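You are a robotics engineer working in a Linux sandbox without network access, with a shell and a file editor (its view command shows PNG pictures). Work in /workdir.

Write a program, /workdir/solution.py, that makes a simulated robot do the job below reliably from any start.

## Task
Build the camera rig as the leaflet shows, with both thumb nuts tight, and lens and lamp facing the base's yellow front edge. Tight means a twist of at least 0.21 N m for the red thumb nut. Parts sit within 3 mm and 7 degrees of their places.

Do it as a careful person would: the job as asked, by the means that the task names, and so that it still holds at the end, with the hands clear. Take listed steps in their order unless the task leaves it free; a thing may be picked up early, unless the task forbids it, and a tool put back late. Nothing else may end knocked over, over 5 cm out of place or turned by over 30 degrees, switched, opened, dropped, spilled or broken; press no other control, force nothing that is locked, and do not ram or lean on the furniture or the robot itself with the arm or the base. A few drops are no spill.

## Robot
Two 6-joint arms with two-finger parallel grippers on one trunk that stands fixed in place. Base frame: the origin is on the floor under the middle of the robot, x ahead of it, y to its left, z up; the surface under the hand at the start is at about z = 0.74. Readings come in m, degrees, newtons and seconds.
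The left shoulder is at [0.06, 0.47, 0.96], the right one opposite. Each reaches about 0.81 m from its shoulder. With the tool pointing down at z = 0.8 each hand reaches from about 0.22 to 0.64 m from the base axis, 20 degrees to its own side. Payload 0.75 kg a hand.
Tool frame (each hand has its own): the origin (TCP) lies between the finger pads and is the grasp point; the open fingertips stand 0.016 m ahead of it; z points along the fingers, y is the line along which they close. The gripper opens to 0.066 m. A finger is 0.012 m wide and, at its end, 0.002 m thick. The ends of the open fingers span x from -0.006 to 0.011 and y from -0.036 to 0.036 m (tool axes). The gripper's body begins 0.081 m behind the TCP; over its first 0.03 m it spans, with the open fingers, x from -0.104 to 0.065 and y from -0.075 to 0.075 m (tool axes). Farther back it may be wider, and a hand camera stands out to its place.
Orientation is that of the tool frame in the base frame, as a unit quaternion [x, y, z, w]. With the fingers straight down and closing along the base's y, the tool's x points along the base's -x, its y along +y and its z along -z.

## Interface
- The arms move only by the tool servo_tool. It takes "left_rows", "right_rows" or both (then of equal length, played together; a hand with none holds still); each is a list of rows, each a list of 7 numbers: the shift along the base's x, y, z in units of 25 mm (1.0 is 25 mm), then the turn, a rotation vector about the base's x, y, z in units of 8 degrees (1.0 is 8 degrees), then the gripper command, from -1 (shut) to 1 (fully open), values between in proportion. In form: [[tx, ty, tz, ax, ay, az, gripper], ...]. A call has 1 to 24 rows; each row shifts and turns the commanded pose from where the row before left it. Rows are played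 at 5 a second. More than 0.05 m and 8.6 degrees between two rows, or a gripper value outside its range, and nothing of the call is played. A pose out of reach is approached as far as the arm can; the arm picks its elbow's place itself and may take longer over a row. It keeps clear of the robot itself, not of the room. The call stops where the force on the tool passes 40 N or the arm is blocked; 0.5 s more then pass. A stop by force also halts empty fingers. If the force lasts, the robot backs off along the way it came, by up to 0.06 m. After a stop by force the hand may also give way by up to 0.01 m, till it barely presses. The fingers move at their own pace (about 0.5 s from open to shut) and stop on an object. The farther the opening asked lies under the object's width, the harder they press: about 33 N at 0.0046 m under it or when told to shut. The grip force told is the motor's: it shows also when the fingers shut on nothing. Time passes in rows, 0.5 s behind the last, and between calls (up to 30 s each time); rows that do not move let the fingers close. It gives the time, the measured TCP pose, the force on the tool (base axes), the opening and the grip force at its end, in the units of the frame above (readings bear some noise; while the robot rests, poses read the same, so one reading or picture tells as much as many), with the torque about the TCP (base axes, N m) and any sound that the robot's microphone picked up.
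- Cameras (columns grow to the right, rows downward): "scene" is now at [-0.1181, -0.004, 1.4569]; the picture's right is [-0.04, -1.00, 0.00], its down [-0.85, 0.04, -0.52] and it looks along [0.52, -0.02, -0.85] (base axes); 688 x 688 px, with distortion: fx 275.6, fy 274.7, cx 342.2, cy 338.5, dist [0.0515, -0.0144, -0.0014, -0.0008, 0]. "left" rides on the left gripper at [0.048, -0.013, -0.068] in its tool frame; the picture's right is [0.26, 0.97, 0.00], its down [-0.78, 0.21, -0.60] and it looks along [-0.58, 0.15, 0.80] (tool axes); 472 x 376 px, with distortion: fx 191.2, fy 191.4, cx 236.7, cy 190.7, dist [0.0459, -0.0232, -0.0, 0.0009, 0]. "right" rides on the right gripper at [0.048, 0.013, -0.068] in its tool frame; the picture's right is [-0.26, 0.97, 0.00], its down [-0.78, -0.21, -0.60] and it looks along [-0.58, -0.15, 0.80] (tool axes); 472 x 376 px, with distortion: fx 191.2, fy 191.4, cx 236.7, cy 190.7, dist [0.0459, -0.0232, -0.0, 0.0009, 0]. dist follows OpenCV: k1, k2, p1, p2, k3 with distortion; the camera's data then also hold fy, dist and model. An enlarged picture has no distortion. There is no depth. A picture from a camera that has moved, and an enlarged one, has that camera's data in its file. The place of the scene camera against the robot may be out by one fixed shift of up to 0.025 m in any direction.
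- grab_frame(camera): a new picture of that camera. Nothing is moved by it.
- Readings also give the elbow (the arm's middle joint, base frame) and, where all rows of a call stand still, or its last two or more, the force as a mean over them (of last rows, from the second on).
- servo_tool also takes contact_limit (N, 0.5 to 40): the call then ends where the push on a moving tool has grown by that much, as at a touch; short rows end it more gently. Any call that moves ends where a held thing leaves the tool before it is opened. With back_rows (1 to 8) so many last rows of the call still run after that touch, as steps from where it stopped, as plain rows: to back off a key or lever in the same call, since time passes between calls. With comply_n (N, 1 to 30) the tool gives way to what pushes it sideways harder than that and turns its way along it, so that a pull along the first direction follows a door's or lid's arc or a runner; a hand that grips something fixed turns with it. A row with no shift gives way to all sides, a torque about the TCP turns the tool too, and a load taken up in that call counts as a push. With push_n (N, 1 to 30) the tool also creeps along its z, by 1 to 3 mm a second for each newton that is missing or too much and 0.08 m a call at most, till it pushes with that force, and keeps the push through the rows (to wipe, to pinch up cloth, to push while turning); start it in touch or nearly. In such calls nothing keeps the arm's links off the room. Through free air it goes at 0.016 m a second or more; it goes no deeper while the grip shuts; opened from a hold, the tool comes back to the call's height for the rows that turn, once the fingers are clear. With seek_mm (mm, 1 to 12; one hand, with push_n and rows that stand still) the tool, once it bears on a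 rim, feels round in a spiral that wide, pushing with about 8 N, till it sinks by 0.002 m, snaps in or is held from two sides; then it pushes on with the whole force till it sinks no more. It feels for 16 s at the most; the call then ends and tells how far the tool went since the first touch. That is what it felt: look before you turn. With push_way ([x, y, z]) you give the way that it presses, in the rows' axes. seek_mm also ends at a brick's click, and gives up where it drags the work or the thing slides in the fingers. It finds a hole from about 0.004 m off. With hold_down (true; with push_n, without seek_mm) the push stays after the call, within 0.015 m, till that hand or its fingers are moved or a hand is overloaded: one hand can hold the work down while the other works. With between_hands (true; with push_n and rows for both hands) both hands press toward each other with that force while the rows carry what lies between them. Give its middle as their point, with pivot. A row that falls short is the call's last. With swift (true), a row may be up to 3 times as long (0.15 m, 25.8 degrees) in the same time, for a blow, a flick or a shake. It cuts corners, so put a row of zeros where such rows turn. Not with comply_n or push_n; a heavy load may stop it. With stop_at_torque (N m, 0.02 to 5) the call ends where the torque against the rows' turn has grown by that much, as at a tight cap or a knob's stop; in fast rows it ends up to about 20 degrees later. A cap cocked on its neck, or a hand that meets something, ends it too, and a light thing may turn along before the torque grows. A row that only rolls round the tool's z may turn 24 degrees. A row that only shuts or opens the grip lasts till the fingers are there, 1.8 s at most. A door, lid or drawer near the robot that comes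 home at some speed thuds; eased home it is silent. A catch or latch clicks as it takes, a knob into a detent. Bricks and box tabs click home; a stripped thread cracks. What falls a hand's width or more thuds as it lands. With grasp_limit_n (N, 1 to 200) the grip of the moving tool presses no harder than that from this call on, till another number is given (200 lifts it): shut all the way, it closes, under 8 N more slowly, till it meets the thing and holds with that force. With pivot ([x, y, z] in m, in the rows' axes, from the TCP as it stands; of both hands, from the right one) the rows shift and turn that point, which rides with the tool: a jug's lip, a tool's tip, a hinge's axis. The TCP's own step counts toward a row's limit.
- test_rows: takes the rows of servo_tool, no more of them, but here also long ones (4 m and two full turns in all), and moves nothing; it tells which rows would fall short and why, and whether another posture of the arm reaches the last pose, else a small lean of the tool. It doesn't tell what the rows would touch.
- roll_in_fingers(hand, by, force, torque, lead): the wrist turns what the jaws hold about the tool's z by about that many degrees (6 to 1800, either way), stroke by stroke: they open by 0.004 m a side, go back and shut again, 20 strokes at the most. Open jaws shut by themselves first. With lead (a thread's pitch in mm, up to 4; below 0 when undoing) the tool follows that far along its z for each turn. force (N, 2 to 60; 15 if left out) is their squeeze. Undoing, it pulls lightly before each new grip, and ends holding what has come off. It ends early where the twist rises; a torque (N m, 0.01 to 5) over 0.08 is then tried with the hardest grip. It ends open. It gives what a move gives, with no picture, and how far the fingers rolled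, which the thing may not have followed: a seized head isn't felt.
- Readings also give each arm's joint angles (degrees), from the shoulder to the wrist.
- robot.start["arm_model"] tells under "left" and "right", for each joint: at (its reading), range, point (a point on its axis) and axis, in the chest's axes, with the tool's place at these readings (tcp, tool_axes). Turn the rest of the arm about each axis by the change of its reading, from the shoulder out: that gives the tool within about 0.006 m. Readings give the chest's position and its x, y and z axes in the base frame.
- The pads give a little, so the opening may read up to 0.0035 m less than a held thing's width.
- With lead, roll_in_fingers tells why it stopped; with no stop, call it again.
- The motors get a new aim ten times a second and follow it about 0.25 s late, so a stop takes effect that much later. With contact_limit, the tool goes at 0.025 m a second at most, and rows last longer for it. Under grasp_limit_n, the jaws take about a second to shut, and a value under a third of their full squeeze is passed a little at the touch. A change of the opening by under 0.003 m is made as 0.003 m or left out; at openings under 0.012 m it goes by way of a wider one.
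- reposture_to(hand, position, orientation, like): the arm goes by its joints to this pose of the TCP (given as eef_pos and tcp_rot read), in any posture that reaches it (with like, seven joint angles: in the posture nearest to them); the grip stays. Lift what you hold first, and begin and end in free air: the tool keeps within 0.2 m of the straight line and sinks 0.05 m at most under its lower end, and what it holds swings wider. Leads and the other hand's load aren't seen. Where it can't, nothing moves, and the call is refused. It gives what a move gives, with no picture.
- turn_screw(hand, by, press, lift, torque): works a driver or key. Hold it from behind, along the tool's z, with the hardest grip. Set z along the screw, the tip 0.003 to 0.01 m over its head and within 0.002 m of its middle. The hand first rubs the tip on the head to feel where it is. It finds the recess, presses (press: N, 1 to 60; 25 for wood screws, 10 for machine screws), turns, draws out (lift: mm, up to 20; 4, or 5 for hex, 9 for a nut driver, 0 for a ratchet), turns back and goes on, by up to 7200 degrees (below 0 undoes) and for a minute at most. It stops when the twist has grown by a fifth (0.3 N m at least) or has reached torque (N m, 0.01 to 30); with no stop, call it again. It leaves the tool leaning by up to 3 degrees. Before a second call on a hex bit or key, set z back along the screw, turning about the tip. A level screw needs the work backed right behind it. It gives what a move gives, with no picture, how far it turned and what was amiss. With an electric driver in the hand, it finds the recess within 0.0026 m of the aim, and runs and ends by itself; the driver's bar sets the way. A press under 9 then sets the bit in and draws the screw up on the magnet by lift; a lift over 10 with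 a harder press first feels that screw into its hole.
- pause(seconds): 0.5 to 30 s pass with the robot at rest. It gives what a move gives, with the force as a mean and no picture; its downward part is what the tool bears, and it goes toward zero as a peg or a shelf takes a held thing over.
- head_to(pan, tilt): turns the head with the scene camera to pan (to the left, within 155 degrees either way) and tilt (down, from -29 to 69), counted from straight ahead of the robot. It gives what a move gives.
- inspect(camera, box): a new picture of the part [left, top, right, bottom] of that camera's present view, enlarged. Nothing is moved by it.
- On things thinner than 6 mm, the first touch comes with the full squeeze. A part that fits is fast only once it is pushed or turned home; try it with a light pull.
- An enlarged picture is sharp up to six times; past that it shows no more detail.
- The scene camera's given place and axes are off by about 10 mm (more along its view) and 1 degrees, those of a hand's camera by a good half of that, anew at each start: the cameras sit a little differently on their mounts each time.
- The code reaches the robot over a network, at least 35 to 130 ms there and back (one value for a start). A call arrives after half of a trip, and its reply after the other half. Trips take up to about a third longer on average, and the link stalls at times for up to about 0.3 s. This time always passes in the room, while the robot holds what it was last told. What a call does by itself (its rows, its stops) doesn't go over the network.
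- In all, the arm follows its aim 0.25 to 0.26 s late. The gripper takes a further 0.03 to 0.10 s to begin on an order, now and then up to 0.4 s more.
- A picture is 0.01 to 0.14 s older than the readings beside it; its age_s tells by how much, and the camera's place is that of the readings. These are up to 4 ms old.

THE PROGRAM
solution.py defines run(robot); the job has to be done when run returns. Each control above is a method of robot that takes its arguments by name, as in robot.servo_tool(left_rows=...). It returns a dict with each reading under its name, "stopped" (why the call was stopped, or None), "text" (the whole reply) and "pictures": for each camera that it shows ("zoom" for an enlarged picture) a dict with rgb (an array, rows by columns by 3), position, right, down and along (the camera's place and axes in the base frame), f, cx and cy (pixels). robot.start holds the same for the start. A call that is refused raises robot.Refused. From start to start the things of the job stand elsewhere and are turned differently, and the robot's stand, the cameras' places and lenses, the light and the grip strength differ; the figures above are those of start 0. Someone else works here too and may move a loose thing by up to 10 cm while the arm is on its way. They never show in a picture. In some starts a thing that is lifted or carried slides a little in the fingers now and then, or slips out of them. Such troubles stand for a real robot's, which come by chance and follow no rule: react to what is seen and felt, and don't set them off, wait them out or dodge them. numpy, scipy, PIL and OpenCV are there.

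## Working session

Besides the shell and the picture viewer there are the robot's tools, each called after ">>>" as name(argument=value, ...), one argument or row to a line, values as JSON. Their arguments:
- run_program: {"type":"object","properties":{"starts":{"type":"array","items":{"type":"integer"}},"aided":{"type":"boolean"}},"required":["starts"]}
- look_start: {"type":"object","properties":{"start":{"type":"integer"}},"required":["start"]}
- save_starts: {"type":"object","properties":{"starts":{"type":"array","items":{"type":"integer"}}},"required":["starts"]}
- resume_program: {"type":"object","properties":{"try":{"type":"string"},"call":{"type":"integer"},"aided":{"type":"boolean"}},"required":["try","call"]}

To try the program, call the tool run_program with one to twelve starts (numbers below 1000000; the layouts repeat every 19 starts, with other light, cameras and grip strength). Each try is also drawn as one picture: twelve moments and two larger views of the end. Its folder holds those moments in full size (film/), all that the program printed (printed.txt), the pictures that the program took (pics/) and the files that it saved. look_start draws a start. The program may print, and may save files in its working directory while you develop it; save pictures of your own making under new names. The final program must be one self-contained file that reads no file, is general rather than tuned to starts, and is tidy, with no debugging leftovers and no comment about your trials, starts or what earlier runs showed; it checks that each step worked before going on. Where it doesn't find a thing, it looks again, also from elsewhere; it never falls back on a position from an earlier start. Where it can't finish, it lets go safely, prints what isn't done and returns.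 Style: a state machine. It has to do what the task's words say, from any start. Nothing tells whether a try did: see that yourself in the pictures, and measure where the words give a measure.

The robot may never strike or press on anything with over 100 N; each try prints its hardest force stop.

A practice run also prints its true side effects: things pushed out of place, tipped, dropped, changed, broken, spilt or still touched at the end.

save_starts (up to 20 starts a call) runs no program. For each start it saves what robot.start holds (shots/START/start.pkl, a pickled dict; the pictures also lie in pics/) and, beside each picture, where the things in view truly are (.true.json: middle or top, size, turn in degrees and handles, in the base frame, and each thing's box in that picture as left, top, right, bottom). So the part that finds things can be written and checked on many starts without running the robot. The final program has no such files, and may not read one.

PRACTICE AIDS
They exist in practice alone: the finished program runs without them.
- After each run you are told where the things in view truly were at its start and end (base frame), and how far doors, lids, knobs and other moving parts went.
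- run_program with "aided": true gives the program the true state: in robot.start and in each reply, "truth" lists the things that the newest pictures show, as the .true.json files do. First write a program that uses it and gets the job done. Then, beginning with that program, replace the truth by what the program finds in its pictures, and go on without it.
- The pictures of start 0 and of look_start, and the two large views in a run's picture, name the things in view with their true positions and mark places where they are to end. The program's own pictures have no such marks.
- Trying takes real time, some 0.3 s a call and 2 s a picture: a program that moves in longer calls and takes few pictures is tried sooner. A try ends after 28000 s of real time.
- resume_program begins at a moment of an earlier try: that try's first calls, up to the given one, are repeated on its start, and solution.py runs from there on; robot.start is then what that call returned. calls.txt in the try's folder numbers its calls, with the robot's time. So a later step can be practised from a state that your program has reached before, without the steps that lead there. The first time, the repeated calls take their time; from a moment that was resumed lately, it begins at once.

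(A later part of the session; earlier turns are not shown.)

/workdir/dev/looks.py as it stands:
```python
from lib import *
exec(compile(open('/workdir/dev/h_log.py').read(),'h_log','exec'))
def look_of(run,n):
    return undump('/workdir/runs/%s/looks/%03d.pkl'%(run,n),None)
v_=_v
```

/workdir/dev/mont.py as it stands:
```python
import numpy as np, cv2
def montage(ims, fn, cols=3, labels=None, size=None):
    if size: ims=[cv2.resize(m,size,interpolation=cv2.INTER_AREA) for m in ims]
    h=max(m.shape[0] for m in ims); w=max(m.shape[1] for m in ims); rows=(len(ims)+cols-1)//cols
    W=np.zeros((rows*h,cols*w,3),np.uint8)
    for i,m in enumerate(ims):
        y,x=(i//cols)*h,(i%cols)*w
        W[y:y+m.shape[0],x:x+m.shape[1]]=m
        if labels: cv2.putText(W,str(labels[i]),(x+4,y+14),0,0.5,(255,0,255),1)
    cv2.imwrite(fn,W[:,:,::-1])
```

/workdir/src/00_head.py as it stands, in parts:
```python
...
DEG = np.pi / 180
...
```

```bash
cd /workdir && sed -n 1,300p runs/020_start57/out.txt | cut -c1-150
```

```text
[0 #0] prepare 
   grip 18.5 0N
   grip 42.2 0N
   grip 18.2 0N
   grip 42.2 0N
[22 #16] locate 
 survey S0 tray+1 post+1 nut+1 nut+1 cradle+1 microphone+1 windscreen+2 (5s)
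  L0 ag0.75 h11.2/6.6
  L1 ag0.76 h0.9/0.2
  L2 ag0.72 h1.3/0.2
  L3 ag0.74 h12.7/3.0
  L4 ag0.74 h0.9/0.3
  L5 ag0.74 h1.4/0.3
[64 #37] choose 
[64 #37] drag base right w42 c0.0 0
  L6 ag0.70 h2.7/0.2 s0.73 f0.60 d0.4/0.2 E[0 0 0] t0
   slide [1.3 -0.2 -0.1]/0.4
  L7 ag0.72 h0.2/0.1 s0.69 f0.56 d0.2/0.0 E[0 0 0] t0
   settle [-0.3 0.7 1.6]/0.6
   slide [-0.3 0.0 -0.4]/0.2
  L8 ag0.72 h0.6/0.1 s0.73 f0.57 d0.3/0.0 E[0 0 0] t0
   settle [0.9 -0.1 0.0]/0.2
   grip 42.2 33N
   grip 56.8 0N
   slide [-31.4 24.8 7.6]/3.1
 survey S1 base moved 7 tray+1 post+1 nut+1 nut+1 cradle+1 microphone+1 windscreen+2 (1s)
[102 #63] choose 
[102 #63] drag base right w24 c0.0 0
  L9 ag0.74 h1.2/0.3 s0.87 f0.79 d0.6/0.1 E[0 0 0] t0
   slide [2.7 3.5 -1.4]/0.6
  L10 ag0.74 h0.3/0.1 s0.87 f0.73 d0.4/0.1 E[0 0 0] t0
   settle [0.4 0.8 0.0]/0.3
   slide [-0.8 -0.1 -0.5]/0.2
  L11 ag0.77 h0.2/0.1 s0.90 f0.71 d0.2/0.1 E[0 0 0] t0
   settle [-0.6 -0.4 -0.8]/0.3
   grip 24.4 34N
   slide [0.8 0.2 -0.5]/0.1
 survey S2 tray+1 post+1 nut+1 nut+1 cradle+1 microphone+1 windscreen+2 (1s)
[139 #87] choose 
[139 #87] pick battery right w38 c0.7 0>0
  L12 ag0.74 h2.1/0.2 s0.83 f0.70 d0.3/0.4 E[-0 -3 0] t0
   slide [-8.3 -1.0 -7.4]/0.9
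  L13 ag0.77 h0.3/0.1 s0.85 f0.81 d0.4/0.3 E[-0 -4 -0] t0
   settle [0.4 -0.6 1.0]/1.1
   slide [-5.3 -0.7 -4.3]/1.0
  L14 ag0.75 h0.4/0.1 s0.81 f0.73 d0.4/0.4 E[0 -4 -0] t0
   settle [-2.9 -0.9 -1.5]/0.4
   grip 37.3 33N
   slide [0.5 -2.4 -1.3]/1.0
  L15 ag0.74 h0.3/0.1 s0.74 f0.67 d0.7/1.4 E[-1 -4 1] t1
[164 #107] carry 
  L16 ag0.73 h2.1/0.2 s0.64 f0.56 d0.2/0.8 off[-27.5 -1.3 9.7]/4.1 E[-0 0 -0] t4
[172 #112] insert 
   slide [0.4 -0.1 5.7]/0.2 F[2 4 -3]
   slide [0.3 -2.0 6.9]/0.4
  L17 ag0.72 h0.5/0.2 s0.60 f0.55 d1.1/1.5 off[-0.7 2.6 7.4]/1.1 E[-1 1 0] t1
   settle [0.1 -0.3 -2.2]/0.8
  L18 ag0.73 h0.6/0.1 s0.63 f0.56 d1.1/1.7 off[0.8 -0.1 15.0]/0.8 E[-0 -0 -0] t1
   settle [-0.6 0.3 -1.7]/0.8
   slide [1.1 0.3 -1.4]/0.5 F[1 1 2]
[185 #127] push_home 
   slide [0.4 0.7 -3.3]/0.1 F[2 2 8]
  L19 ag0.72 h0.5/0.1 s0.57 f0.51 d0.4/0.8 off[-0.3 0.0 -0.1]/0.7 E[0 -0 -0] t0
  recapture battery rivals 0+24 moved 0.7 (0.4s)
  L20 ag0.73 h0.4/0.1 s0.54 f0.50 d1.2/0.9 off[-1.2 0.9 1.1]/1.7 E[-1 1 1] t0
   grip 52.1 0N
   slide [1.2 2.0 -0.6]/0.5
[192 #134] verify 
  L21 ag0.76 h0.1/0.0 s0.67 f0.62 d1.0/0.3 off[-0.4 0.3 0.8]/1.8 E[-0 0 1] t0
[192 #137] choose 
[192 #137] pick post left w20 c0.5 14>15
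  L22 ag0.77 h2.2/0.2 s0.78 f0.64 d1.4/1.1 E[1 2 1] t0
  recapture post rivals 1+0 moved 0.0 (0.0s)
  L23 ag0.77 h0.1/0.0 s0.79 f0.65 d0.1/0.2 E[1 3 1] t0
   slide [-0.1 -0.8 -0.5]/0.3
  L24 ag0.74 h0.3/0.1 s0.78 f0.65 d0.1/0.3 E[0 2 1] t0
   settle [0.6 -0.2 -0.5]/0.6
   slide [0.8 -1.2 0.7]/0.2
  L25 ag0.70 h0.1/0.0 s0.66 f0.51 d0.2/0.4 E[-0 3 1] t0
   settle [0.6 0.4 -0.7]/0.6
   grip 19.1 33N
   slide [2.5 -0.9 6.0]/0.8
  L26 ag0.75 h0.2/0.1 s0.70 f0.53 d1.1/1.2 E[0 2 -0] t1
[220 #157] carry 
  L27 ag0.78 h3.0/0.3 s0.66 f0.55 d0.4/0.9 off[0.3 -5.4 45.7]/1.0 E[1 -1 -1] t1
[227 #162] insert 
   slide [0.4 -0.4 4.0]/0.2
  L28 ag0.77 h0.3/0.1 s0.68 f0.51 d2.2/1.7 off[-2.6 0.7 20.9]/1.8 E[0 0 -1] t1
   settle [0.5 0.4 -0.1]/0.2
  L29 ag0.74 h0.3/0.0 s0.57 f0.36 d4.6/3.7 off[-4.7 0.6 24.0]/3.4 E[-1 -0 -2] t2
  recapture post rivals 0+24 moved 7.1 (0.4s)
  L30 ag0.78 h0.2/0.1 s0.68 f0.52 d0.4/0.8 off[1.5 -1.6 25.4]/2.1 E[1 -0 -0] t2
   settle [0.0 0.6 -0.4]/0.1
   slide [-1.5 -1.1 -4.3]/0.3 F[-0 -0 7]
[242 #178] insert 
   slide [1.0 -1.5 5.1]/0.4 F[0 -0 -4]
   slide [-2.8 2.2 -3.0]/0.9
  L31 ag0.78 h0.4/0.1 s0.68 f0.54 d0.5/0.7 off[2.4 -2.7 27.7]/0.7 E[1 0 0] t1
   settle [-2.4 4.0 -2.1]/0.8
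  L32 ag0.79 h0.1/0.1 s0.68 f0.47 d0.3/0.2 off[3.0 -4.6 26.9]/0.8 E[1 0 -1] t1
   settle [-1.0 1.2 -0.8]/0.1
  L33 ag0.78 h0.1/0.0 s0.69 f0.50 d0.3/0.2 off[0.7 -1.4 25.7]/0.2 E[0 -0 0] t1
   settle [0.5 0.1 -1.5]/0.4
   slide [-2.6 3.1 -5.3]/0.6 F[1 -4 7]
[260 #202] insert 
   slide [-1.0 2.4 3.1]/0.4 F[-0 -1 -4]
   slide [-2.2 2.7 1.3]/0.8
  L34 ag0.78 h0.2/0.1 s0.70 f0.53 d1.4/1.0 off[0.9 -3.0 23.7]/0.7 E[0 -1 0] t0
   settle [-0.5 0.4 0.5]/0.7
  L35 ag0.78 h0.1/0.0 s0.69 f0.49 d0.2/0.3 off[0.3 -1.0 24.4]/0.7 E[1 0 -0] t0
   settle [-0.3 0.5 0.1]/0.7
   slide [-2.7 2.8 -6.5]/0.9 F[1 -4 6]
[270 #215] insert 
   slide [1.3 0.8 1.1]/0.4 F[-0 0 -4]
   slide [-0.3 1.3 0.8]/0.3
  L36 ag0.77 h0.4/0.1 s0.67 f0.50 d0.2/0.1 off[0.5 -1.2 24.5]/0.4 E[0 0 -0] t0
   settle [-1.6 1.8 -0.6]/0.6
   slide [0.5 0.7 -5.2]/0.4 F[-5 6 4]
[280 #225] insert 
   slide [1.9 0.2 0.7]/0.3 F[1 -1 -4]
   slide [-0.7 3.6 -7.9]/1.0
  L37 ag0.78 h0.4/0.1 s0.66 f0.47 d0.7/0.7 off[-0.5 -3.5 32.3]/0.6 E[0 0 -0] t0
   settle [0.2 -0.3 1.5]/0.4
  L38 ag0.77 h0.1/0.1 s0.64 f0.50 d3.3/2.7 off[-4.2 0.9 23.4]/3.0 E[0 0 -0] t0
  recapture post rivals 0+24 moved 1.0 (0.4s)
  L39 ag0.77 h0.0/0.0 s0.64 f0.48 d0.1/1.0 off[-4.3 0.9 23.6]/2.7 E[-0 0 -0] t0
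   settle [0.1 0.9 0.3]/0.2
  L40 ag0.75 h0.3/0.0 s0.58 f0.34 d4.3/4.0 off[-4.4 -0.1 22.5]/3.8 E[-0 -0 -2] t3
  recapture post rivals 0+24 moved 7.9 (0.4s)
  L41 ag0.78 h0.1/0.0 s0.65 f0.49 d0.1/0.1 off[2.2 -2.4 24.7]/2.5 E[1 -1 0] t3
   settle [0.1 0.0 -1.2]/0.3
   slide [-1.7 0.6 -4.1]/0.5 F[2 -2 7]
[298 #247] insert 
   slide [1.8 -0.2 1.7]/0.3 F[0 -1 -4]
   slide [1.4 -1.4 3.7]/0.5
  L42 ag0.77 h0.2/0.1 s0.67 f0.51 d1.2/1.1 off[-1.7 0.8 20.8]/1.5 E[-0 -0 0] t0
   settle [0.4 0.3 -0.5]/0.3
  L43 ag0.78 h0.3/0.0 s0.66 f0.54 d1.1/0.8 off[1.7 -1.2 25.7]/1.0 E[1 -0 0] t1
   settle [0.0 0.0 -2.3]/0.7
   slide [-3.5 1.8 -6.6]/0.8 F[-1 1 6]
[309 #260] insert 
   slide [-0.3 -0.6 1.7]/0.2 F[0 -1 -3]
   slide [-1.1 1.9 -2.7]/0.5
  L44 ag0.77 h0.1/0.1 s0.66 f0.52 d0.2/0.3 off[0.8 -1.0 27.3]/0.6 E[0 -0 -0] t1
   settle [-0.5 0.5 -0.4]/0.2
   slide [0.1 0.6 -0.8]/0.1 F[2 -1 2]
[315 #267] push_home 
   slide [-0.8 0.3 -0.8]/0.1 F[1 1 2]
   slide [-0.9 0.3 -3.8]/0.2 F[-1 1 7]
  L45 ag0.78 h0.4/0.1 s0.66 f0.52 d0.5/0.2 off[0.1 -0.6 0.2]/0.4 E[1 -0 -0] t1
   slide [0.2 0.6 1.0]/0.2
[324 #275] verify 
  L46 ag0.80 h0.3/0.1 s0.71 f0.56 d1.4/1.1 off[0.3 -0.3 -1.1]/0.7 E[1 -0 -1] t0
[324 #278] choose 
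[324 #278] pick post left w20 c0.0 0>0
  L47 ag0.74 h0.3/0.1 s0.77 f0.64 d1.1/0.4 E[0 1 1] t0
   slide [0.2 0.9 0.4]/0.4
  L48 ag0.76 h0.4/0.1 s0.80 f0.63 d0.6/0.2 E[1 1 1] t0
   settle [0.4 0.4 1.0]/0.5
   slide [-0.1 0.7 0.1]/0.4
  L49 ag0.80 h0.3/0.1 s0.83 f0.71 d0.4/0.4 E[1 1 1] t0
   settle [0.3 -0.3 0.5]/0.3
   grip 19.1 33N
   slide [2.2 -1.1 3.0]/0.4
  L50 ag0.72 h0.2/0.1 s0.73 f0.57 d1.1/0.9 E[1 1 1] t1
[340 #292] carry 
  L51 ag0.74 h2.1/0.2 s0.77 f0.71 d0.5/0.8 off[-0.6 -1.6 42.0]/1.0 E[0 -0 -1] t0
[346 #296] insert 
   slide [0.8 0.0 2.4]/0.4
  L52 ag0.74 h0.3/0.1 s0.76 f0.71 d2.2/1.8 off[-3.1 -0.2 20.8]/2.0 E[-1 -1 -2] t0
   settle [0.3 -0.5 -1.9]/0.1
  L53 ag0.71 h0.2/0.1 s0.64 f0.59 d2.5/1.8 off[-2.4 0.9 26.3]/1.8 E[-1 -1 -1] t2
   settle [-0.1 0.1 -1.5]/0.3
  L54 ag0.69 h0.1/0.1 s0.59 f0.50 d4.6/3.9 off[-2.3 3.8 25.2]/3.7 E[-2 -0 -3] t4
  recapture post rivals 0+24 moved 9.1 (0.4s)
  L55 ag0.74 h0.1/0.0 s0.75 f0.70 d0.2/0.5 off[4.7 -0.4 27.2]/3.6 E[-0 -1 -0] t4
   settle [0.9 0.9 0.4]/0.5
   slide [-1.6 0.7 -3.7]/0.5 F[1 -0 9]
[364 #318] push_home 
   slide [-1.3 1.8 -11.4]/0.7 F[-2 8 14]
  L56 ag0.74 h0.2/0.1 s0.74 f0.66 d2.2/1.8 off[-0.5 -0.6 16.4]/1.1 E[0 -1 -1] t1
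   press 8 moved[-0.7 1.1 -6.5] F[2 -4 0]
  L57 ag0.74 h0.2/0.0 s0.76 f0.67 d0.1/0.7 off[-1.0 0.6 10.1]/1.7 E[-0 -1 -2] t1
   press 14 moved[-0.2 0.7 -5.4] F[2 -2 3]
  L58 ag0.74 h0.1/0.1 s0.75 f0.66 d0.3/0.8 off[-1.0 0.7 4.8]/1.1 E[1 -1 -1] t1
   press 19 moved[-0.5 1.1 -5.7] F[2 -5 14]
  L59 ag0.75 h0.1/0.0 s0.74 f0.65 d2.2/2.1 off[-1.0 0.3 -0.4]/0.8 E[-0 -1 -1] t2
   slide [0.4 -0.5 -0.2]/0.2
[377 #337] verify 
  L60 ag0.75 h0.5/0.1 s0.79 f0.66 d0.9/1.0 off[-0.1 0.4 -0.3]/0.5 E[0 -0 0] t0
[377 #340] choose 
[377 #340] pick bar left w28 c0.9 0>0
  L61 ag0.79 h2.3/0.3 s0.80 f0.65 d0.2/0.9 E[-1 1 -0] t0
   slide [-1.0 -0.1 -0.4]/0.3
  L62 ag0.78 h0.1/0.0 s0.79 f0.63 d0.1/0.1 E[-1 1 -0] t0
   settle [-0.9 0.0 -0.6]/0.3
   slide [0.0 0.3 -0.1]/0.4
  L63 ag0.78 h0.2/0.1 s0.77 f0.62 d0.4/0.1 E[-0 1 -0] t0
   settle [0.5 0.2 -0.2]/0.2
   grip 27.4 33N
   slide [0.7 -0.2 -0.7]/0.3
  L64 ag0.82 h0.5/0.1 s0.86 f0.70 d0.7/0.4 E[-0 0 -1] t0
[391 #353] carry 
  L65 ag0.77 h2.4/0.2 s0.78 f0.63 d2.1/1.0 off[-0.5 0.0 43.3]/1.0 E[0 -0 0] t0
[400 #358] insert 
   slide [-1.2 -0.2 1.2]/0.6
  L66 ag0.78 h0.1/0.0 s0.78 f0.63 d0.1/0.2 off[0.6 0.6 27.4]/0.5 E[0 -1 0] t0
   settle [1.3 1.0 0.1]/0.8
   slide [-1.4 2.1 -7.0]/0.8 F[3 -5 10]
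[409 #367] insert 
   slide [0.2 0.1 -0.1]/0.2 F[-0 0 -5]
   slide [-0.5 0.3 -1.0]/0.1
  L67 ag0.79 h0.1/0.0 s0.79 f0.67 d0.1/0.6 off[-0.1 0.2 29.6]/0.7 E[1 0 -0] t1
   settle [0.3 0.2 1.6]/0.2
   slide [-0.7 0.4 -6.8]/0.4 F[3 -4 10]
[418 #377] insert 
   slide [1.7 -1.7 1.1]/0.6 F[0 -1 -4]
   slide [-0.4 0.6 -1.7]/0.3
  L68 ag0.78 h0.6/0.1 s0.79 f0.66 d0.2/0.7 off[-0.1 -1.0 30.8]/0.6 E[1 -0 1] t0
   settle [0.2 0.5 -2.3]/0.6
   slide [0.8 -2.0 1.4]/0.4 F[1 -2 0]
[424 #383] push_home 
   slide [0.9 -1.5 1.3]/0.6 F[2 -2 2]
   slide [-0.4 -0.3 -4.0]/0.3 F[2 -3 8]
  L69 ag0.77 h0.4/0.1 s0.78 f0.63 d0.1/0.3 off[-0.3 0.5 -0.1]/0.5 E[0 -1 -0] t0
   grip 35.3 0N
   slide [2.1 -1.4 -1.3]/0.3
[433 #391] verify 
  L70 ag0.77 h0.6/0.1 s0.79 f0.63 d0.3/0.3 off[-0.3 0.6 0.2]/0.2 E[0 -1 0] t0
[433 #394] choose 
[433 #394] pick nut left w26 c0.4 14>15 via [36 -5 85]
  L71 ag0.72 h1.7/0.1 s0.76 f0.65 d0.7/0.9 E[-1 0 1] t0
  recapture nut rivals 1+0 moved 0.7 (0.0s)
  L72 ag0.73 h0.3/0.1 s0.77 f0.65 d0.6/0.5 E[-1 0 1] t0
   slide [0.9 -1.1 2.5]/0.6
  L73 ag0.73 h0.4/0.0 s0.74 f0.65 d0.4/0.5 E[-1 1 0] t0
   settle [0.6 0.5 -1.5]/0.2
   slide [0.1 -0.9 2.0]/0.2
  L74 ag0.69 h0.2/0.1 s0.65 f0.58 d0.2/0.2 E[-1 1 0] t0
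   settle [-0.8 -0.1 -0.2]/0.4
   grip 25.4 33N
   slide [-1.0 1.4 -2.1]/0.6
  L75 ag0.74 h0.3/0.1 s0.74 f0.62 d0.4/0.6 E[-1 1 -0] t1
[458 #413] carry 
  L76 ag0.79 h1.4/0.5 s0.74 f0.64 d5.5/5.6 off[-27.9 18.9 23.5]/4.9 E[0 -0 2] t5
  recapture nut rivals 0+24 moved 0.4 (0.4s)
  L77 ag0.79 h0.1/0.0 s0.75 f0.65 d0.2/0.1 off[-27.8 18.8 23.4]/5.1 E[0 -0 2] t5
[464 #417] lay_down 
   slide [0.7 -1.3 0.5]/0.1
  L78 ag0.77 h0.3/0.1 s0.71 f0.66 d0.2/0.3 off[-30.8 21.0 6.2]/0.4 E[0 -1 2] t0
   settle [-0.8 0.6 0.8]/0.4
   slide [-0.4 0.7 -4.2]/0.4 F[4 -5 11]
   slide [0.9 -1.1 2.4]/0.3
  L79 ag0.75 h0.4/0.1 s0.72 f0.65 d1.5/0.6 off[-29.5 19.7 1.6]/1.0 E[-1 -0 2] t0
[478 #431] choose 
[478 #431] pick nut right w26 c0.0 0>0
  L80 ag0.68 h1.0/0.2 s0.63 f0.63 d1.2/0.7 off[-28.7 19.0 1.0]/0.1 E[-0 -1 1] t0
   slide [0.3 2.8 -0.2]/0.5
  L81 ag0.70 h0.3/0.2 s0.65 f0.64 d0.2/0.2 off[-29.4 19.2 1.1]/0.4 E[-1 -0 2] t0
   settle [0.8 0.0 -0.5]/1.1
   slide [0.5 4.4 3.2]/0.4
  L82 ag0.72 h0.0/0.1 s0.74 f0.68 d0.5/0.2 off[-29.3 19.2 1.0]/0.5 E[-0 -1 1] t0
   settle [-0.3 0.8 -0.5]/0.1
   grip 25.4 33N
   slide [1.2 0.3 -0.2]/0.6
  L83 ag0.73 h0.5/0.1 s0.71 f0.64 d0.4/0.2 off[-30.1 18.6 46.7]/0.6 E[-0 -0 1] t0
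[504 #449] carry 
  L84 ag0.76 h1.5/0.6 s0.73 f0.67 d0.1/0.1 off[5.3 -1.7 23.5]/2.4 E[0 -1 1] t2
[512 #454] insert 
   slide [2.7 -3.3 -10.3]/1.1
  L85 ag0.75 h0.1/0.1 s0.74 f0.67 d0.0/0.1 off[-2.2 1.9 24.8]/0.7 E[-0 0 1] t1
   settle [0.0 -0.4 1.5]/1.1
  L86 ag0.76 h0.1/0.0 s0.73 f0.66 d0.1/0.3 off[1.2 -1.0 13.4]/1.3 E[1 0 1] t1
   settle [-0.9 0.5 -1.2]/1.4
   slide [-0.1 -2.3 -5.1]/0.5 F[2 1 8]
[525 #470] start_thread 
  L87 ag0.74 h1.0/0.2 s0.68 f0.54 d0.4/1.6 off[-1.6 1.2 7.8]/1.4 E[0 1 1] t1
   slide [1.1 -0.3 -0.5]/0.4
[545 #478] insert 
   slide [-2.9 -5.8 -13.1]/2.0
  L88 ag0.61 h0.7/0.5 s0.73 f0.68 d0.6/0.2 off[3.5 5.3 27.8]/2.3 E[0 -1 1] t2
   settle [-1.5 -3.0 -12.2]/1.5
  L89 ag0.61 h0.0/0.1 s0.72 f0.67 d0.7/2.1 off[2.0 1.7 27.5]/3.4 E[1 -0 1] t4
   settle [-0.9 -0.3 -3.5]/0.5
  L90 ag0.53 h0.0/0.0 s0.21 f0.18 d0.0/0.0 off[1.4 -0.9 18.4]/0.5 E[1 -1 -7] t5
  recapture nut rivals 0+24 moved 9.8 (0.4s)
  L91 ag0.61 h0.2/0.1 s0.73 f0.63 d0.1/0.4 off[0.9 -0.1 26.9]/5.6 E[0 -0 1] t5
the nut has slid in the fingers
[559 #496] recover 
   grip 24.8 33N
 survey S3 tray+1 nut+1 cradle+1 microphone+1 windscreen+2 (0s)
[565 #503] carry 
   !! servo_tool stopped in row 17 (right hand): the force on the tool passed its limit at 40 N (the readings are from after the stop); the commanded 
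the right arm was stopped: stopped in row 17 (right hand): the force on the tool passed its limit at 40 N (the readings are from after the stop); the 
[570 #504] recover 
   grip 24.1 33N
 survey S4 tray+1 nut+1 cradle+1 microphone+1 windscreen+2 (0s)
[575 #511] carry 
   !! servo_tool stopped in row 7 (right hand): the force on the tool passed its limit at 40 N (the readings are from after the stop); the commanded p
the right arm was stopped: stopped in row 7 (right hand): the force on the tool passed its limit at 40 N (the readings are from after the stop); the c
```

```bash
cd /workdir && cat dev/lib.py && cat > dev/t1.py <<'EOF'
from looks import *
import sys
run=sys.argv[1]; side=int(sys.argv[2]); a,b=int(sys.argv[3]),int(sys.argv[4])
D=np.loadtxt('/workdir/runs/%s/plays.txt'%run)
D=D[D[:,0]==side]
np.set_printoptions(precision=2,suppress=True,linewidth=200,sign=' ')
for i in range(max(a,1),min(b,len(D))):
    aim,q=D[i,1:7],D[i,7:13]
    print(i,'q',v_(q/DEG,0),'daim',v_((aim-D[i-1,1:7])/DEG,2),'e',v_((aim-q)/DEG,2),'F',v_(D[i,13:16],0))
print(len(D))
EOF
cd dev && python3 t1.py 020_start57 0 0 130
```

```text
import glob,os
os.environ.setdefault('OPENBLAS_NUM_THREADS','1')
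for _f in sorted(glob.glob('/workdir/src/*.py')): exec(compile(open(_f).read(),_f,'exec'))
import pickle,time,json,sys
from mont import montage
np.set_printoptions(precision=3,suppress=True,linewidth=170)
def cam_pose(p):
    R=np.c_[p['right'],p['down'],p['along']]; u,_,v=np.linalg.svd(R); return pose(p['position'],u@v)
def to_view(p,cam):
    rgb=p['rgb']
    if 'dist' in p:
        K=np.array([[p['f'],0,p['cx']],[0,p['fy'],p['cy']],[0,0,1]]); K2=K.copy(); K2[1,1]=p['f']
        rgb=cv2.undistort(rgb,K,np.array(p['dist']),None,K2)
    return View(cam,rgb,p['f'],p['cx'],p['cy'])
def overlay(o,up=1,gamma=0.7):
    im=(255*(o.view.rgb/255.)**gamma).astype('uint8')
    if up>1: im=cv2.resize(im,None,fx=up,fy=up,interpolation=cv2.INTER_CUBIC)
    ag=o.agreement() if hasattr(o,'worth') else np.ones(len(o.pixels))
    for p,a in zip(o.pixels,ag):
        c=(0,255,0) if a>0.4 else (255,0,255)
        cv2.circle(im,tuple((((p+0.5)*up-0.5)*16).astype(int).tolist()),14,c,-1,cv2.LINE_AA,4)
    return im
KINDS={'camera rig base':BASE,'square post':POST,'blue cross bar':BAR,'camera cradle':CRADLE,'small camera':CAMERA,'small video lamp':LAMP,'amber lamp filter':FILTER,'stick microphone':MIC,'yellow windscreen':WINDSCREEN,'green battery pack':BATTERY,'red thumb nut':NUT,'first gear tray':TRAY,'second gear tray':TRAY}
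def truth_pose(t):
    R=rot_z(t['yaw']*DEG)@rot_x(t['tilt']*DEG); return pose(np.array(t['centre'])-R@KINDS[t['name']].shape.centre,R)
U=np.r_[[1000]*3,[1/DEG]*3]
1 q [52 19 76 0 87 52] daim [0.00 0.00 0.00 0.00 0.00 0.00] e [0.01 -0.36 -0.47 0.02 0.25 0.01] F [0 1 3]
2 q [52 19 76 -0 87 52] daim [0.00 0.00 0.00 0.00 0.00 0.00] e [0.00 -0.42 -0.46 0.03 0.25 0.00] F [-1 -2 1]
3 q [-40 -15 102 0 93 -1] daim [-92.62 -34.43 26.36 0.00 5.83 -52.19] e [-0.10 -1.06 0.05 -0.10 0.04 0.32] F [4 -2 3]
4 q [35 8 91 -0 81 1] daim [75.71 24.28 -12.46 -0.10 -12.18 0.71] e [0.24 -0.21 -1.05 0.08 0.07 -0.11] F [-3 -2 -1]
5 q [31 19 82 0 78 67] daim [-4.91 10.31 -8.58 0.45 -2.64 67.31] e [-0.26 -0.57 -0.59 0.03 -0.40 0.51] F [-6 -3 -1]
6 q [45 23 76 -0 81 -72] daim [15.16 4.04 -6.42 -0.51 2.52 -139.90] e [0.30 -0.48 -0.84 0.01 0.01 -0.40] F [-3 -4 -1]
7 q [58 43 71 -0 66 -16] daim [12.80 19.80 -4.77 0.11 -14.98 56.09] e [0.18 -0.57 -0.81 0.13 -0.17 0.11] F [-3 -6 1]
8 q [58 45 71 -0 63 -16] daim [-0.88 2.47 1.39 0.12 -2.97 -0.49] e [-0.41 -0.45 -0.11 0.12 0.04 0.00] F [-1 0 2]
9 q [58 46 71 -1 63 -16] daim [0.00 0.00 0.00 -0.66 -0.34 0.81] e [-0.39 -0.63 0.08 0.07 -0.24 0.02] F [-1 -0 1]
10 q [58 47 72 -0 60 -16] daim [-0.15 2.03 0.21 0.71 -2.06 -0.74] e [-0.42 -0.47 0.06 0.30 -0.16 -0.33] F [-0 0 2]
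11 q [58 48 72 -0 60 -16] daim [0.00 0.00 0.00 0.00 0.00 0.00] e [-0.35 -0.60 0.02 0.29 -0.23 -0.12] F [-1 -1 4]
12 q [58 47 72 -0 61 -16] daim [1.08 -0.76 -0.22 0.00 0.99 2.88] e [0.71 -1.35 -0.24 0.32 0.67 2.34] F [5 1 -5]
13 q [59 48 71 -1 61 -8] daim [2.80 0.27 -0.53 0.02 0.23 6.98] e [2.35 -1.12 -0.65 1.15 0.41 1.03] F [5 -4 -2]
14 q [61 48 70 -1 62 -2] daim [3.39 0.53 -1.01 0.51 0.23 4.96] e [3.80 -1.33 -0.30 1.55 -0.48 0.82] F [4 -8 -5]
15 q [63 49 70 -1 62 3] daim [3.50 0.45 -0.94 0.45 0.07 4.62] e [4.71 -1.15 -0.89 1.68 0.08 0.44] F [9 -6 -3]
16 q [66 49 69 -0 62 7] daim [3.21 0.75 -1.65 0.26 0.78 4.21] e [5.05 -0.88 -1.55 1.68 0.05 0.56] F [8 -9 -7]
17 q [67 49 69 -0 63 7] daim [1.68 0.59 -1.31 0.11 0.42 2.10] e [5.91 -0.37 -2.67 1.55 0.28 2.20] F [6 -10 -3]
18 q [67 49 68 -0 63 7] daim [0.77 0.38 -0.88 0.03 0.15 0.97] e [6.68 0.02 -3.50 1.52 0.40 3.17] F [6 -11 -2]
19 q [67 49 68 -0 63 7] daim [0.61 0.36 -0.85 0.03 0.13 0.97] e [7.29 0.33 -4.31 1.49 0.44 4.13] F [6 -10 -1]
20 q [67 49 68 -0 63 8] daim [0.00 0.35 -0.83 0.03 0.08 0.97] e [7.19 0.39 -4.53 1.40 0.15 4.66] F [4 -14 -0]
21 q [67 49 69 1 63 4] daim [-7.31 -1.40 4.08 -1.24 -0.24 -4.77] e [0.38 -0.68 -1.18 -1.05 0.27 2.98] F [-3 12 -0]
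22 q [67 49 69 1 63 4] daim [0.00 0.00 0.00 0.00 0.00 0.00] e [0.36 -0.67 -1.24 -1.05 0.30 3.08] F [0 0 0]
23 q [63 45 68 1 69 3] daim [-0.84 -4.94 -1.06 1.11 5.22 0.00] e [3.79 -1.73 -2.09 0.30 -0.40 4.63] F [-0 0 -3]
24 q [-36 -8 95 -0 92 -2] daim [-102.37 -59.41 35.57 -0.91 23.45 -8.02] e [-0.54 -8.13 6.51 0.43 -0.43 1.33] F [4 -2 2]
25 q [44 35 82 1 63 73] daim [85.18 49.24 -18.55 0.24 -30.10 80.06] e [4.76 -1.71 1.24 -0.93 -1.43 6.37] F [-3 -3 1]
26 q [49 40 81 1 58 77] daim [4.56 5.59 -2.01 -1.47 -4.40 4.40] e [4.65 -1.19 0.28 -1.50 -1.16 6.61] F [-3 -4 1]
27 q [49 40 81 0 58 78] daim [0.14 0.42 -0.65 -0.51 0.16 0.51] e [4.73 -1.09 -0.13 -1.51 -0.66 6.81] F [-4 -5 2]
28 q [49 41 80 0 58 78] daim [0.09 0.20 -0.43 -0.11 0.29 0.21] e [4.73 -1.09 0.08 -1.62 -0.48 6.88] F [-4 -5 2]
29 q [49 43 80 0 56 78] daim [0.04 2.22 0.13 -0.10 -2.60 0.15] e [4.77 -1.21 0.25 -1.63 -0.96 6.95] F [-3 -5 2]
30 q [49 43 80 -0 56 78] daim [0.00 0.00 0.00 0.00 0.00 0.00] e [4.76 -1.24 0.26 -1.52 -1.09 6.86] F [-3 -6 4]
31 q [49 43 80 -1 57 79] daim [1.06 -0.25 -1.31 0.00 1.56 1.67] e [5.53 -1.73 -0.51 -0.91 -0.46 7.31] F [-3 -8 -6]
32 q [50 44 79 -1 58 80] daim [1.51 0.88 -1.70 0.36 0.44 0.83] e [6.74 -1.27 -1.37 -0.16 -1.08 6.94] F [-4 -16 -1]
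33 q [50 44 78 -1 58 81] daim [0.78 0.36 -0.68 0.60 -0.44 0.00] e [7.12 -1.28 -1.39 0.17 -1.44 6.37] F [-2 -14 3]
34 q [50 44 78 -0 58 81] daim [0.00 0.14 -0.28 0.44 -0.40 0.00] e [7.01 -1.32 -1.32 0.04 -1.73 6.45] F [-4 -15 -1]
35 q [50 44 78 -0 58 81] daim [0.00 0.03 0.07 0.05 -0.33 0.00] e [7.01 -1.34 -1.29 0.06 -2.02 6.52] F [-3 -18 8]
36 q [50 44 78 -0 57 81] daim [-2.51 -0.69 2.36 -1.36 1.20 0.02] e [4.50 -1.81 0.64 -1.44 -0.26 6.59] F [5 6 2]
37 q [50 44 78 -0 58 81] daim [0.00 0.00 0.00 0.00 0.00 0.00] e [4.50 -1.79 0.59 -1.32 -0.85 6.56] F [1 2 -0]
38 q [50 39 77 -0 63 81] daim [0.00 -5.46 -1.71 0.00 5.92 0.00] e [4.45 -2.68 0.05 -1.38 -0.55 6.60] F [-0 0 -3]
39 q [-33 -11 98 -1 91 5] daim [-88.17 -55.90 27.38 0.46 28.11 -81.48] e [-0.21 -8.07 6.18 0.35 -0.19 1.22] F [5 -2 2]
40 q [18 7 128 -1 44 -62] daim [56.30 22.91 26.95 1.52 -47.64 -63.16] e [5.11 -3.17 3.64 1.40 -0.88 4.41] F [1 0 2]
41 q [22 13 125 -1 41 -58] daim [4.33 6.19 -3.09 0.80 -4.41 3.80] e [4.86 -2.98 3.19 1.76 -1.74 4.72] F [-4 -2 1]
42 q [22 13 127 0 40 -59] daim [0.06 0.21 2.66 0.45 -0.86 -0.98] e [4.91 -2.76 3.58 1.61 -1.48 4.38] F [1 0 1]
43 q [22 13 127 0 39 -60] daim [0.00 0.00 0.00 0.34 -1.25 -0.22] e [4.91 -2.87 3.57 1.54 -1.66 4.96] F [1 -0 1]
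44 q [22 13 127 1 38 -59] daim [0.00 0.00 0.00 0.00 -0.21 0.91] e [4.91 -2.87 3.48 1.25 -1.30 5.18] F [1 0 0]
45 q [22 16 127 -0 36 -58] daim [0.05 3.44 -1.36 -0.63 -2.42 0.40] e [4.97 -2.51 2.88 1.53 -1.40 4.97] F [-2 -2 1]
46 q [22 16 128 0 35 -59] daim [0.00 0.00 2.12 0.70 -0.69 -1.02] e [4.95 -2.63 3.92 1.88 -1.90 4.33] F [0 0 2]
47 q [22 16 128 1 35 -59] daim [0.00 0.00 0.00 0.12 -0.51 -0.10] e [4.98 -2.71 3.89 1.63 -2.12 4.45] F [-0 1 1]
48 q [22 16 128 0 35 -59] daim [0.00 0.00 0.00 -0.25 -0.34 0.07] e [4.99 -2.76 3.78 1.87 -1.82 4.35] F [1 0 2]
49 q [22 16 127 0 35 -59] daim [0.00 0.00 -1.49 0.31 0.82 0.00] e [4.95 -2.74 3.09 1.96 -1.61 4.47] F [-3 -2 2]
50 q [22 16 127 0 35 -59] daim [0.00 0.00 0.00 0.00 0.00 0.00] e [4.92 -2.73 3.10 1.97 -1.61 4.39] F [-2 -1 0]
51 q [22 9 126 1 43 -59] daim [0.00 -8.76 -1.75 0.00 8.69 0.67] e [4.89 -4.03 2.56 1.27 -0.90 5.01] F [0 0 -4]
52 q [59 62 37 1 84 87] daim [35.00 56.54 -92.92 -1.72 41.86 146.19] e [3.58 -0.69 -1.95 -0.81 0.04 5.10] F [-3 -5 -2]
53 q [59 62 36 1 85 87] daim [0.00 -0.83 -1.91 0.00 1.81 0.00] e [3.55 -1.50 -2.77 -0.82 0.52 5.13] F [2 4 -3]
54 q [57 64 33 -0 83 88] daim [-1.92 3.38 -1.77 -2.17 -3.42 0.26] e [3.09 -0.50 -1.34 -1.28 -0.42 4.99] F [-4 -4 4]
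55 q [57 63 36 1 82 86] daim [-0.63 -2.43 2.12 1.47 -0.18 -1.43] e [3.09 -1.93 -1.63 -1.01 0.72 4.63] F [8 12 -4]
56 q [57 63 35 1 83 87] daim [0.00 -0.20 -1.43 -0.27 0.88 0.70] e [3.23 -1.90 -2.50 -1.10 0.53 5.05] F [1 2 -5]
57 q [57 63 34 1 83 87] daim [1.05 0.07 -0.14 0.27 0.00 -0.61] e [3.85 -1.70 -2.14 -1.11 0.43 4.53] F [7 12 -3]
58 q [57 63 35 0 82 87] daim [0.00 0.00 0.00 -1.02 0.31 0.96] e [3.82 -1.41 -2.69 -1.21 0.99 5.00] F [7 8 -3]
59 q [57 63 35 -0 83 87] daim [0.00 0.00 0.00 0.33 0.09 -0.63] e [3.82 -1.36 -2.73 -0.82 0.85 4.36] F [6 8 -2]
60 q [57 63 35 -0 83 87] daim [0.00 0.00 0.00 0.07 0.00 0.05] e [3.80 -1.32 -2.76 -0.75 0.85 4.32] F [6 8 -3]
61 q [57 63 36 0 81 87] daim [0.00 2.00 2.33 0.00 -2.15 0.00] e [3.83 0.02 -1.42 -1.01 0.20 4.83] F [1 1 2]
62 q [57 63 37 -1 80 87] daim [0.53 0.15 0.85 -1.13 -1.16 1.08] e [3.96 0.34 -1.68 -1.07 0.24 5.10] F [2 2 8]
63 q [57 63 37 -1 80 87] daim [-0.50 -1.36 -0.10 0.03 0.38 -0.49] e [3.45 -0.90 -2.01 -1.03 0.77 4.54] F [4 8 -1]
64 q [57 63 38 -1 80 87] daim [0.00 0.00 0.00 0.00 0.00 0.00] e [3.45 -0.86 -2.17 -1.04 0.51 4.61] F [-2 -2 -1]
65 q [57 60 34 -1 86 87] daim [0.57 -2.97 -4.68 0.00 6.93 -0.27] e [3.95 -1.20 -3.29 -1.05 0.94 4.73] F [1 1 -3]
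66 q [-35 -11 94 -1 93 3] daim [-96.32 -78.30 70.02 1.31 5.23 -87.94] e [-0.35 -8.09 6.32 0.34 -0.74 0.72] F [4 -2 2]
67 q [52 35 66 0 81 49] daim [90.80 53.32 -34.67 0.27 -13.39 50.29] e [4.27 -1.06 0.02 -0.47 -1.42 5.29] F [-4 -6 -0]
68 q [54 38 66 0 76 51] daim [2.76 3.00 -0.57 -0.46 -4.98 2.43] e [4.21 -1.06 0.01 -0.87 -1.62 5.44] F [-3 -6 0]
69 q [54 38 66 1 75 51] daim [0.00 0.00 0.00 0.67 -0.49 -0.13] e [4.19 -1.06 0.02 -0.85 -1.56 5.28] F [-1 -3 0]
70 q [55 39 68 -0 72 52] daim [0.26 1.44 2.66 -1.16 -2.48 0.53] e [4.34 -0.82 0.16 -0.93 -0.97 5.35] F [-0 -1 2]
71 q [55 40 67 -0 73 52] daim [0.12 0.14 -1.75 -0.16 0.55 0.00] e [4.31 -0.90 -0.46 -0.95 -0.98 5.36] F [-4 -7 1]
72 q [55 40 67 -1 73 52] daim [0.00 0.00 0.00 0.00 0.00 0.00] e [4.29 -0.94 -0.39 -0.85 -1.00 5.34] F [-3 -5 -0]
73 q [55 37 63 -1 80 51] daim [0.00 -3.93 -4.68 0.00 7.04 -0.78] e [4.20 -2.33 -0.79 -0.88 -0.76 5.15] F [1 1 -3]
74 q [51 38 66 -0 74 -150] daim [-5.15 2.33 2.26 1.01 -2.98 -201.28] e [3.40 -0.66 -1.71 0.01 1.92 4.58] F [4 3 -0]
75 q [51 38 64 -0 76 -150] daim [1.33 1.90 -2.77 0.54 2.60 0.53] e [4.00 0.51 -2.88 0.29 2.15 4.95] F [-5 -5 -0]
76 q [50 39 65 0 76 -150] daim [-1.41 0.43 1.44 0.11 -0.85 0.10] e [3.53 0.31 -1.94 0.26 2.02 5.02] F [0 1 1]
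77 q [50 39 65 1 76 -150] daim [0.00 0.00 0.00 1.04 0.34 -1.24] e [3.55 0.22 -2.01 0.30 2.12 4.35] F [1 1 1]
78 q [50 39 65 1 76 -150] daim [0.00 0.00 0.00 0.11 -0.59 0.07] e [3.55 0.02 -2.03 0.27 1.47 4.29] F [-3 -2 0]
79 q [50 39 65 1 75 -150] daim [0.00 0.00 0.00 0.03 -0.25 0.06] e [3.54 0.01 -2.03 0.21 1.78 4.62] F [-1 -1 1]
80 q [51 39 65 -0 75 -149] daim [1.43 -1.86 0.68 -1.63 -0.27 1.93] e [3.95 -1.29 -1.94 0.10 1.84 5.05] F [6 7 -2]
81 q [51 39 65 -1 75 -148] daim [0.00 0.00 0.00 -0.96 0.00 0.66] e [3.95 -1.25 -1.98 -0.23 1.84 5.20] F [4 4 -2]
82 q [51 39 65 -1 75 -148] daim [0.00 0.00 0.00 -0.12 0.00 0.06] e [3.95 -1.23 -1.98 -0.36 1.85 5.20] F [3 4 -2]
83 q [51 39 65 -1 75 -148] daim [0.00 0.00 0.00 -0.11 0.00 0.03] e [3.93 -1.20 -2.08 0.14 2.01 5.21] F [6 7 -0]
84 q [51 39 66 -1 73 -148] daim [0.00 2.14 1.34 0.00 -2.15 0.01] e [3.78 0.50 -1.43 0.13 1.49 5.10] F [2 1 8]
85 q [51 39 66 -0 73 159] daim [0.00 0.00 0.00 0.00 0.00 308.15] e [4.09 0.42 -1.47 -0.94 1.73 5.68] F [3 4 10]
86 q [51 39 65 -0 75 160] daim [0.00 -2.30 -2.27 0.00 1.71 0.00] e [4.06 -1.49 -2.70 -0.86 1.69 5.29] F [0 -0 -4]
87 q [52 38 64 -1 74 -154] daim [0.00 0.00 0.00 0.00 0.00 -315.00] e [3.60 -0.75 -1.80 0.05 1.98 4.30] F [3 5 -1]
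88 q [51 38 65 -1 74 -148] daim [-1.22 1.71 1.22 1.04 -0.81 6.88] e [2.91 1.07 -0.86 0.30 1.67 5.18] F [1 4 15]
89 q [51 38 64 -1 75 -148] daim [0.00 0.64 0.19 -0.43 1.01 0.03] e [2.94 1.54 -0.40 -0.13 1.88 5.11] F [1 3 17]
90 q [51 38 65 -1 74 -148] daim [0.07 0.39 0.39 0.05 -0.40 -0.64] e [2.87 2.25 -0.61 -0.13 2.08 4.37] F [1 2 22]
91 q [51 38 65 -1 74 -148] daim [0.05 0.49 0.12 0.02 0.55 0.08] e [2.81 2.72 -0.49 -0.14 2.31 4.39] F [1 4 25]
92 q [51 38 65 -1 75 -148] daim [0.05 0.47 0.12 0.02 0.08 0.03] e [2.81 3.15 -0.37 -0.17 2.19 4.47] F [-4 -1 24]
93 q [51 40 61 -0 78 -148] daim [-0.19 2.30 -4.22 0.66 3.44 0.00] e [2.76 3.51 -1.00 0.10 2.33 4.64] F [-7 -5 24]
94 q [51 40 61 -0 79 -148] daim [0.04 0.38 1.51 0.00 0.01 0.54] e [2.71 3.40 0.50 0.20 1.51 4.80] F [-2 0 27]
95 q [51 41 62 -0 79 -148] daim [0.04 0.19 0.32 0.02 -0.64 -0.74] e [2.85 3.38 0.25 0.22 1.02 4.35] F [-1 1 31]
96 q [51 41 62 -1 78 -148] daim [1.06 0.11 0.09 0.05 -0.27 0.00] e [3.76 3.49 0.29 0.48 1.23 4.32] F [2 2 33]
97 q [51 41 62 -1 78 -148] daim [0.00 0.00 0.00 0.00 0.00 0.00] e [3.72 3.52 0.20 0.55 1.50 4.30] F [3 3 34]
98 q [51 41 59 -1 84 -149] daim [0.00 -3.58 -6.06 0.00 6.66 0.03] e [3.68 -0.55 -2.70 0.47 1.80 4.53] F [-4 -4 -4]
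99 q [52 41 61 -2 81 -70] daim [-2.29 7.34 5.70 -2.33 -5.14 74.47] e [0.02 6.67 0.79 0.01 0.17 0.08] F [-2 -2 1]
100 q [52 41 54 -2 87 -70] daim [0.00 -2.15 -4.11 0.00 4.81 -0.58] e [0.01 4.49 3.49 0.08 -1.00 0.03] F [-4 -6 -4]
101 q [53 44 56 -3 86 -55] daim [0.73 4.98 -0.77 -0.11 0.34 15.62] e [0.02 6.80 0.80 0.05 0.00 0.01] F [-5 -6 -3]
102 q [53 44 48 -2 93 -55] daim [0.00 -1.94 -4.44 0.00 5.08 -0.53] e [0.10 4.77 4.16 -0.15 -1.41 0.40] F [-5 -6 -3]
103 q [53 48 49 -3 93 -55] daim [-0.12 5.74 -2.08 0.11 1.31 0.08] e [0.00 6.68 1.52 0.09 -0.44 0.01] F [-6 -8 -3]
104 q [53 49 38 -2 101 -56] daim [0.00 -1.32 -5.86 0.00 5.82 -0.54] e [0.03 3.71 6.86 0.06 -2.97 0.06] F [-8 -9 -4]
105 q [55 50 46 -4 95 -23] daim [2.12 3.69 2.16 -1.55 -2.96 32.82] e [0.02 6.97 0.92 0.04 -0.11 0.08] F [-6 -9 -3]
106 q [55 51 35 -4 103 -24] daim [0.00 -1.34 -5.50 -0.14 5.59 -0.75] e [0.01 4.11 5.92 -0.16 -2.41 0.23] F [-7 -9 -4]
107 q [56 53 40 -4 101 -12] daim [0.48 4.77 -0.32 -0.28 -0.46 12.04] e [0.01 7.11 0.81 0.01 0.06 0.07] F [-5 -9 -2]
108 q [56 57 28 -5 110 -13] daim [0.00 0.00 -6.32 -0.25 5.97 -0.83] e [0.02 3.70 7.07 0.09 -3.13 0.29] F [-6 -10 -4]
109 q [56 59 29 -5 109 -10] daim [0.00 6.28 -4.59 0.06 2.74 2.23] e [0.00 7.15 0.87 0.01 0.09 0.07] F [-7 -8 -3]
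110 q [56 66 16 -5 121 -12] daim [0.00 3.99 -7.81 -0.49 9.09 -1.17] e [0.02 4.62 6.23 0.03 -3.05 0.24] F [-3 -4 -2]
111 q [61 36 71 -4 73 76] daim [5.51 -28.32 49.17 0.61 -45.49 87.20] e [0.01 6.46 0.71 -0.19 0.01 0.01] F [3 5 4]
112 q [61 36 66 -4 79 75] daim [0.00 -2.52 -3.61 0.31 4.87 -0.67] e [0.02 3.97 1.89 -0.11 -1.13 0.00] F [0 1 -6]
113 q [60 38 66 -2 79 72] daim [-1.19 5.03 -0.65 1.75 1.12 -3.27] e [0.04 6.46 0.85 0.02 -0.12 0.02] F [-2 -2 -1]
114 q [60 38 61 -2 84 72] daim [0.00 -2.30 -3.92 0.00 5.03 -0.48] e [0.06 4.24 2.33 0.07 -0.68 -0.40] F [-1 -2 -5]
115 q [60 40 62 -2 84 71] daim [-0.40 4.61 0.04 0.31 0.01 -0.98] e [0.03 6.54 0.78 0.01 0.08 0.08] F [-2 -5 -2]
116 q [60 41 55 -2 91 70] daim [0.00 -2.20 -4.02 0.00 5.03 -0.40] e [0.06 4.14 4.03 0.01 -1.87 -0.44] F [-4 -7 -4]
117 q [49 41 70 -2 70 61] daim [-11.71 -2.14 11.53 -0.63 -21.35 -8.06] e [-1.20 1.81 0.67 -1.06 -2.59 0.66] F [-11 -9 32]
118 q [60 38 89 -51 53 106] daim [13.75 -5.12 17.50 -48.87 -16.00 46.19] e [2.01 -0.29 -0.54 -0.41 -1.14 1.85] F [-3 -8 9]
119 q [71 49 88 -89 76 146] daim [10.56 10.86 -0.65 -38.00 23.92 38.31] e [0.64 -0.33 -0.71 -1.03 -0.31 0.11] F [-4 -9 7]
120 q [71 48 90 -90 76 145] daim [-1.89 -2.17 2.18 -0.29 0.53 -1.91] e [-0.34 -2.14 0.10 -0.33 0.23 -0.86] F [2 6 -4]
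121 q [71 48 90 -90 76 145] daim [0.00 0.00 0.00 -0.34 0.85 0.11] e [-0.34 -2.04 0.03 -0.66 0.69 -0.55] F [2 5 -4]
122 q [71 48 90 -90 76 145] daim [0.00 0.00 0.00 0.00 0.28 0.03] e [-0.32 -2.01 0.01 -0.69 0.58 -0.38] F [1 4 -5]
123 q [70 48 90 -90 77 145] daim [0.49 0.59 -0.40 0.12 0.03 0.09] e [0.26 -1.21 -0.39 -0.50 0.14 -0.17] F [1 1 0]
124 q [70 48 90 -90 77 145] daim [0.01 0.01 0.01 0.01 0.04 0.03] e [0.27 -1.21 -0.43 -0.45 0.17 -0.16] F [1 1 -1]
125 q [70 48 90 -90 77 145] daim [0.00 0.00 0.00 0.00 0.00 0.00] e [0.26 -1.18 -0.44 -0.32 0.06 -0.14] F [-0 -1 1]
126 q [76 46 92 -86 81 145] daim [6.03 -2.59 2.10 3.96 4.01 0.43] e [0.55 -2.06 -0.30 -0.37 0.24 0.28] F [1 6 -4]
127 q [-38 -17 103 -1 91 -1] daim [-114.72 -62.23 10.68 85.91 10.06 -146.14] e [-0.47 -0.84 -0.73 0.52 0.27 -0.35] F [-1 3 -2]
128 q [-37 -17 103 -1 91 -1] daim [0.47 0.84 0.73 -0.52 -0.27 0.35] e [0.02 -0.28 -0.29 0.14 0.07 0.03] F [-0 -1 0]
129
```

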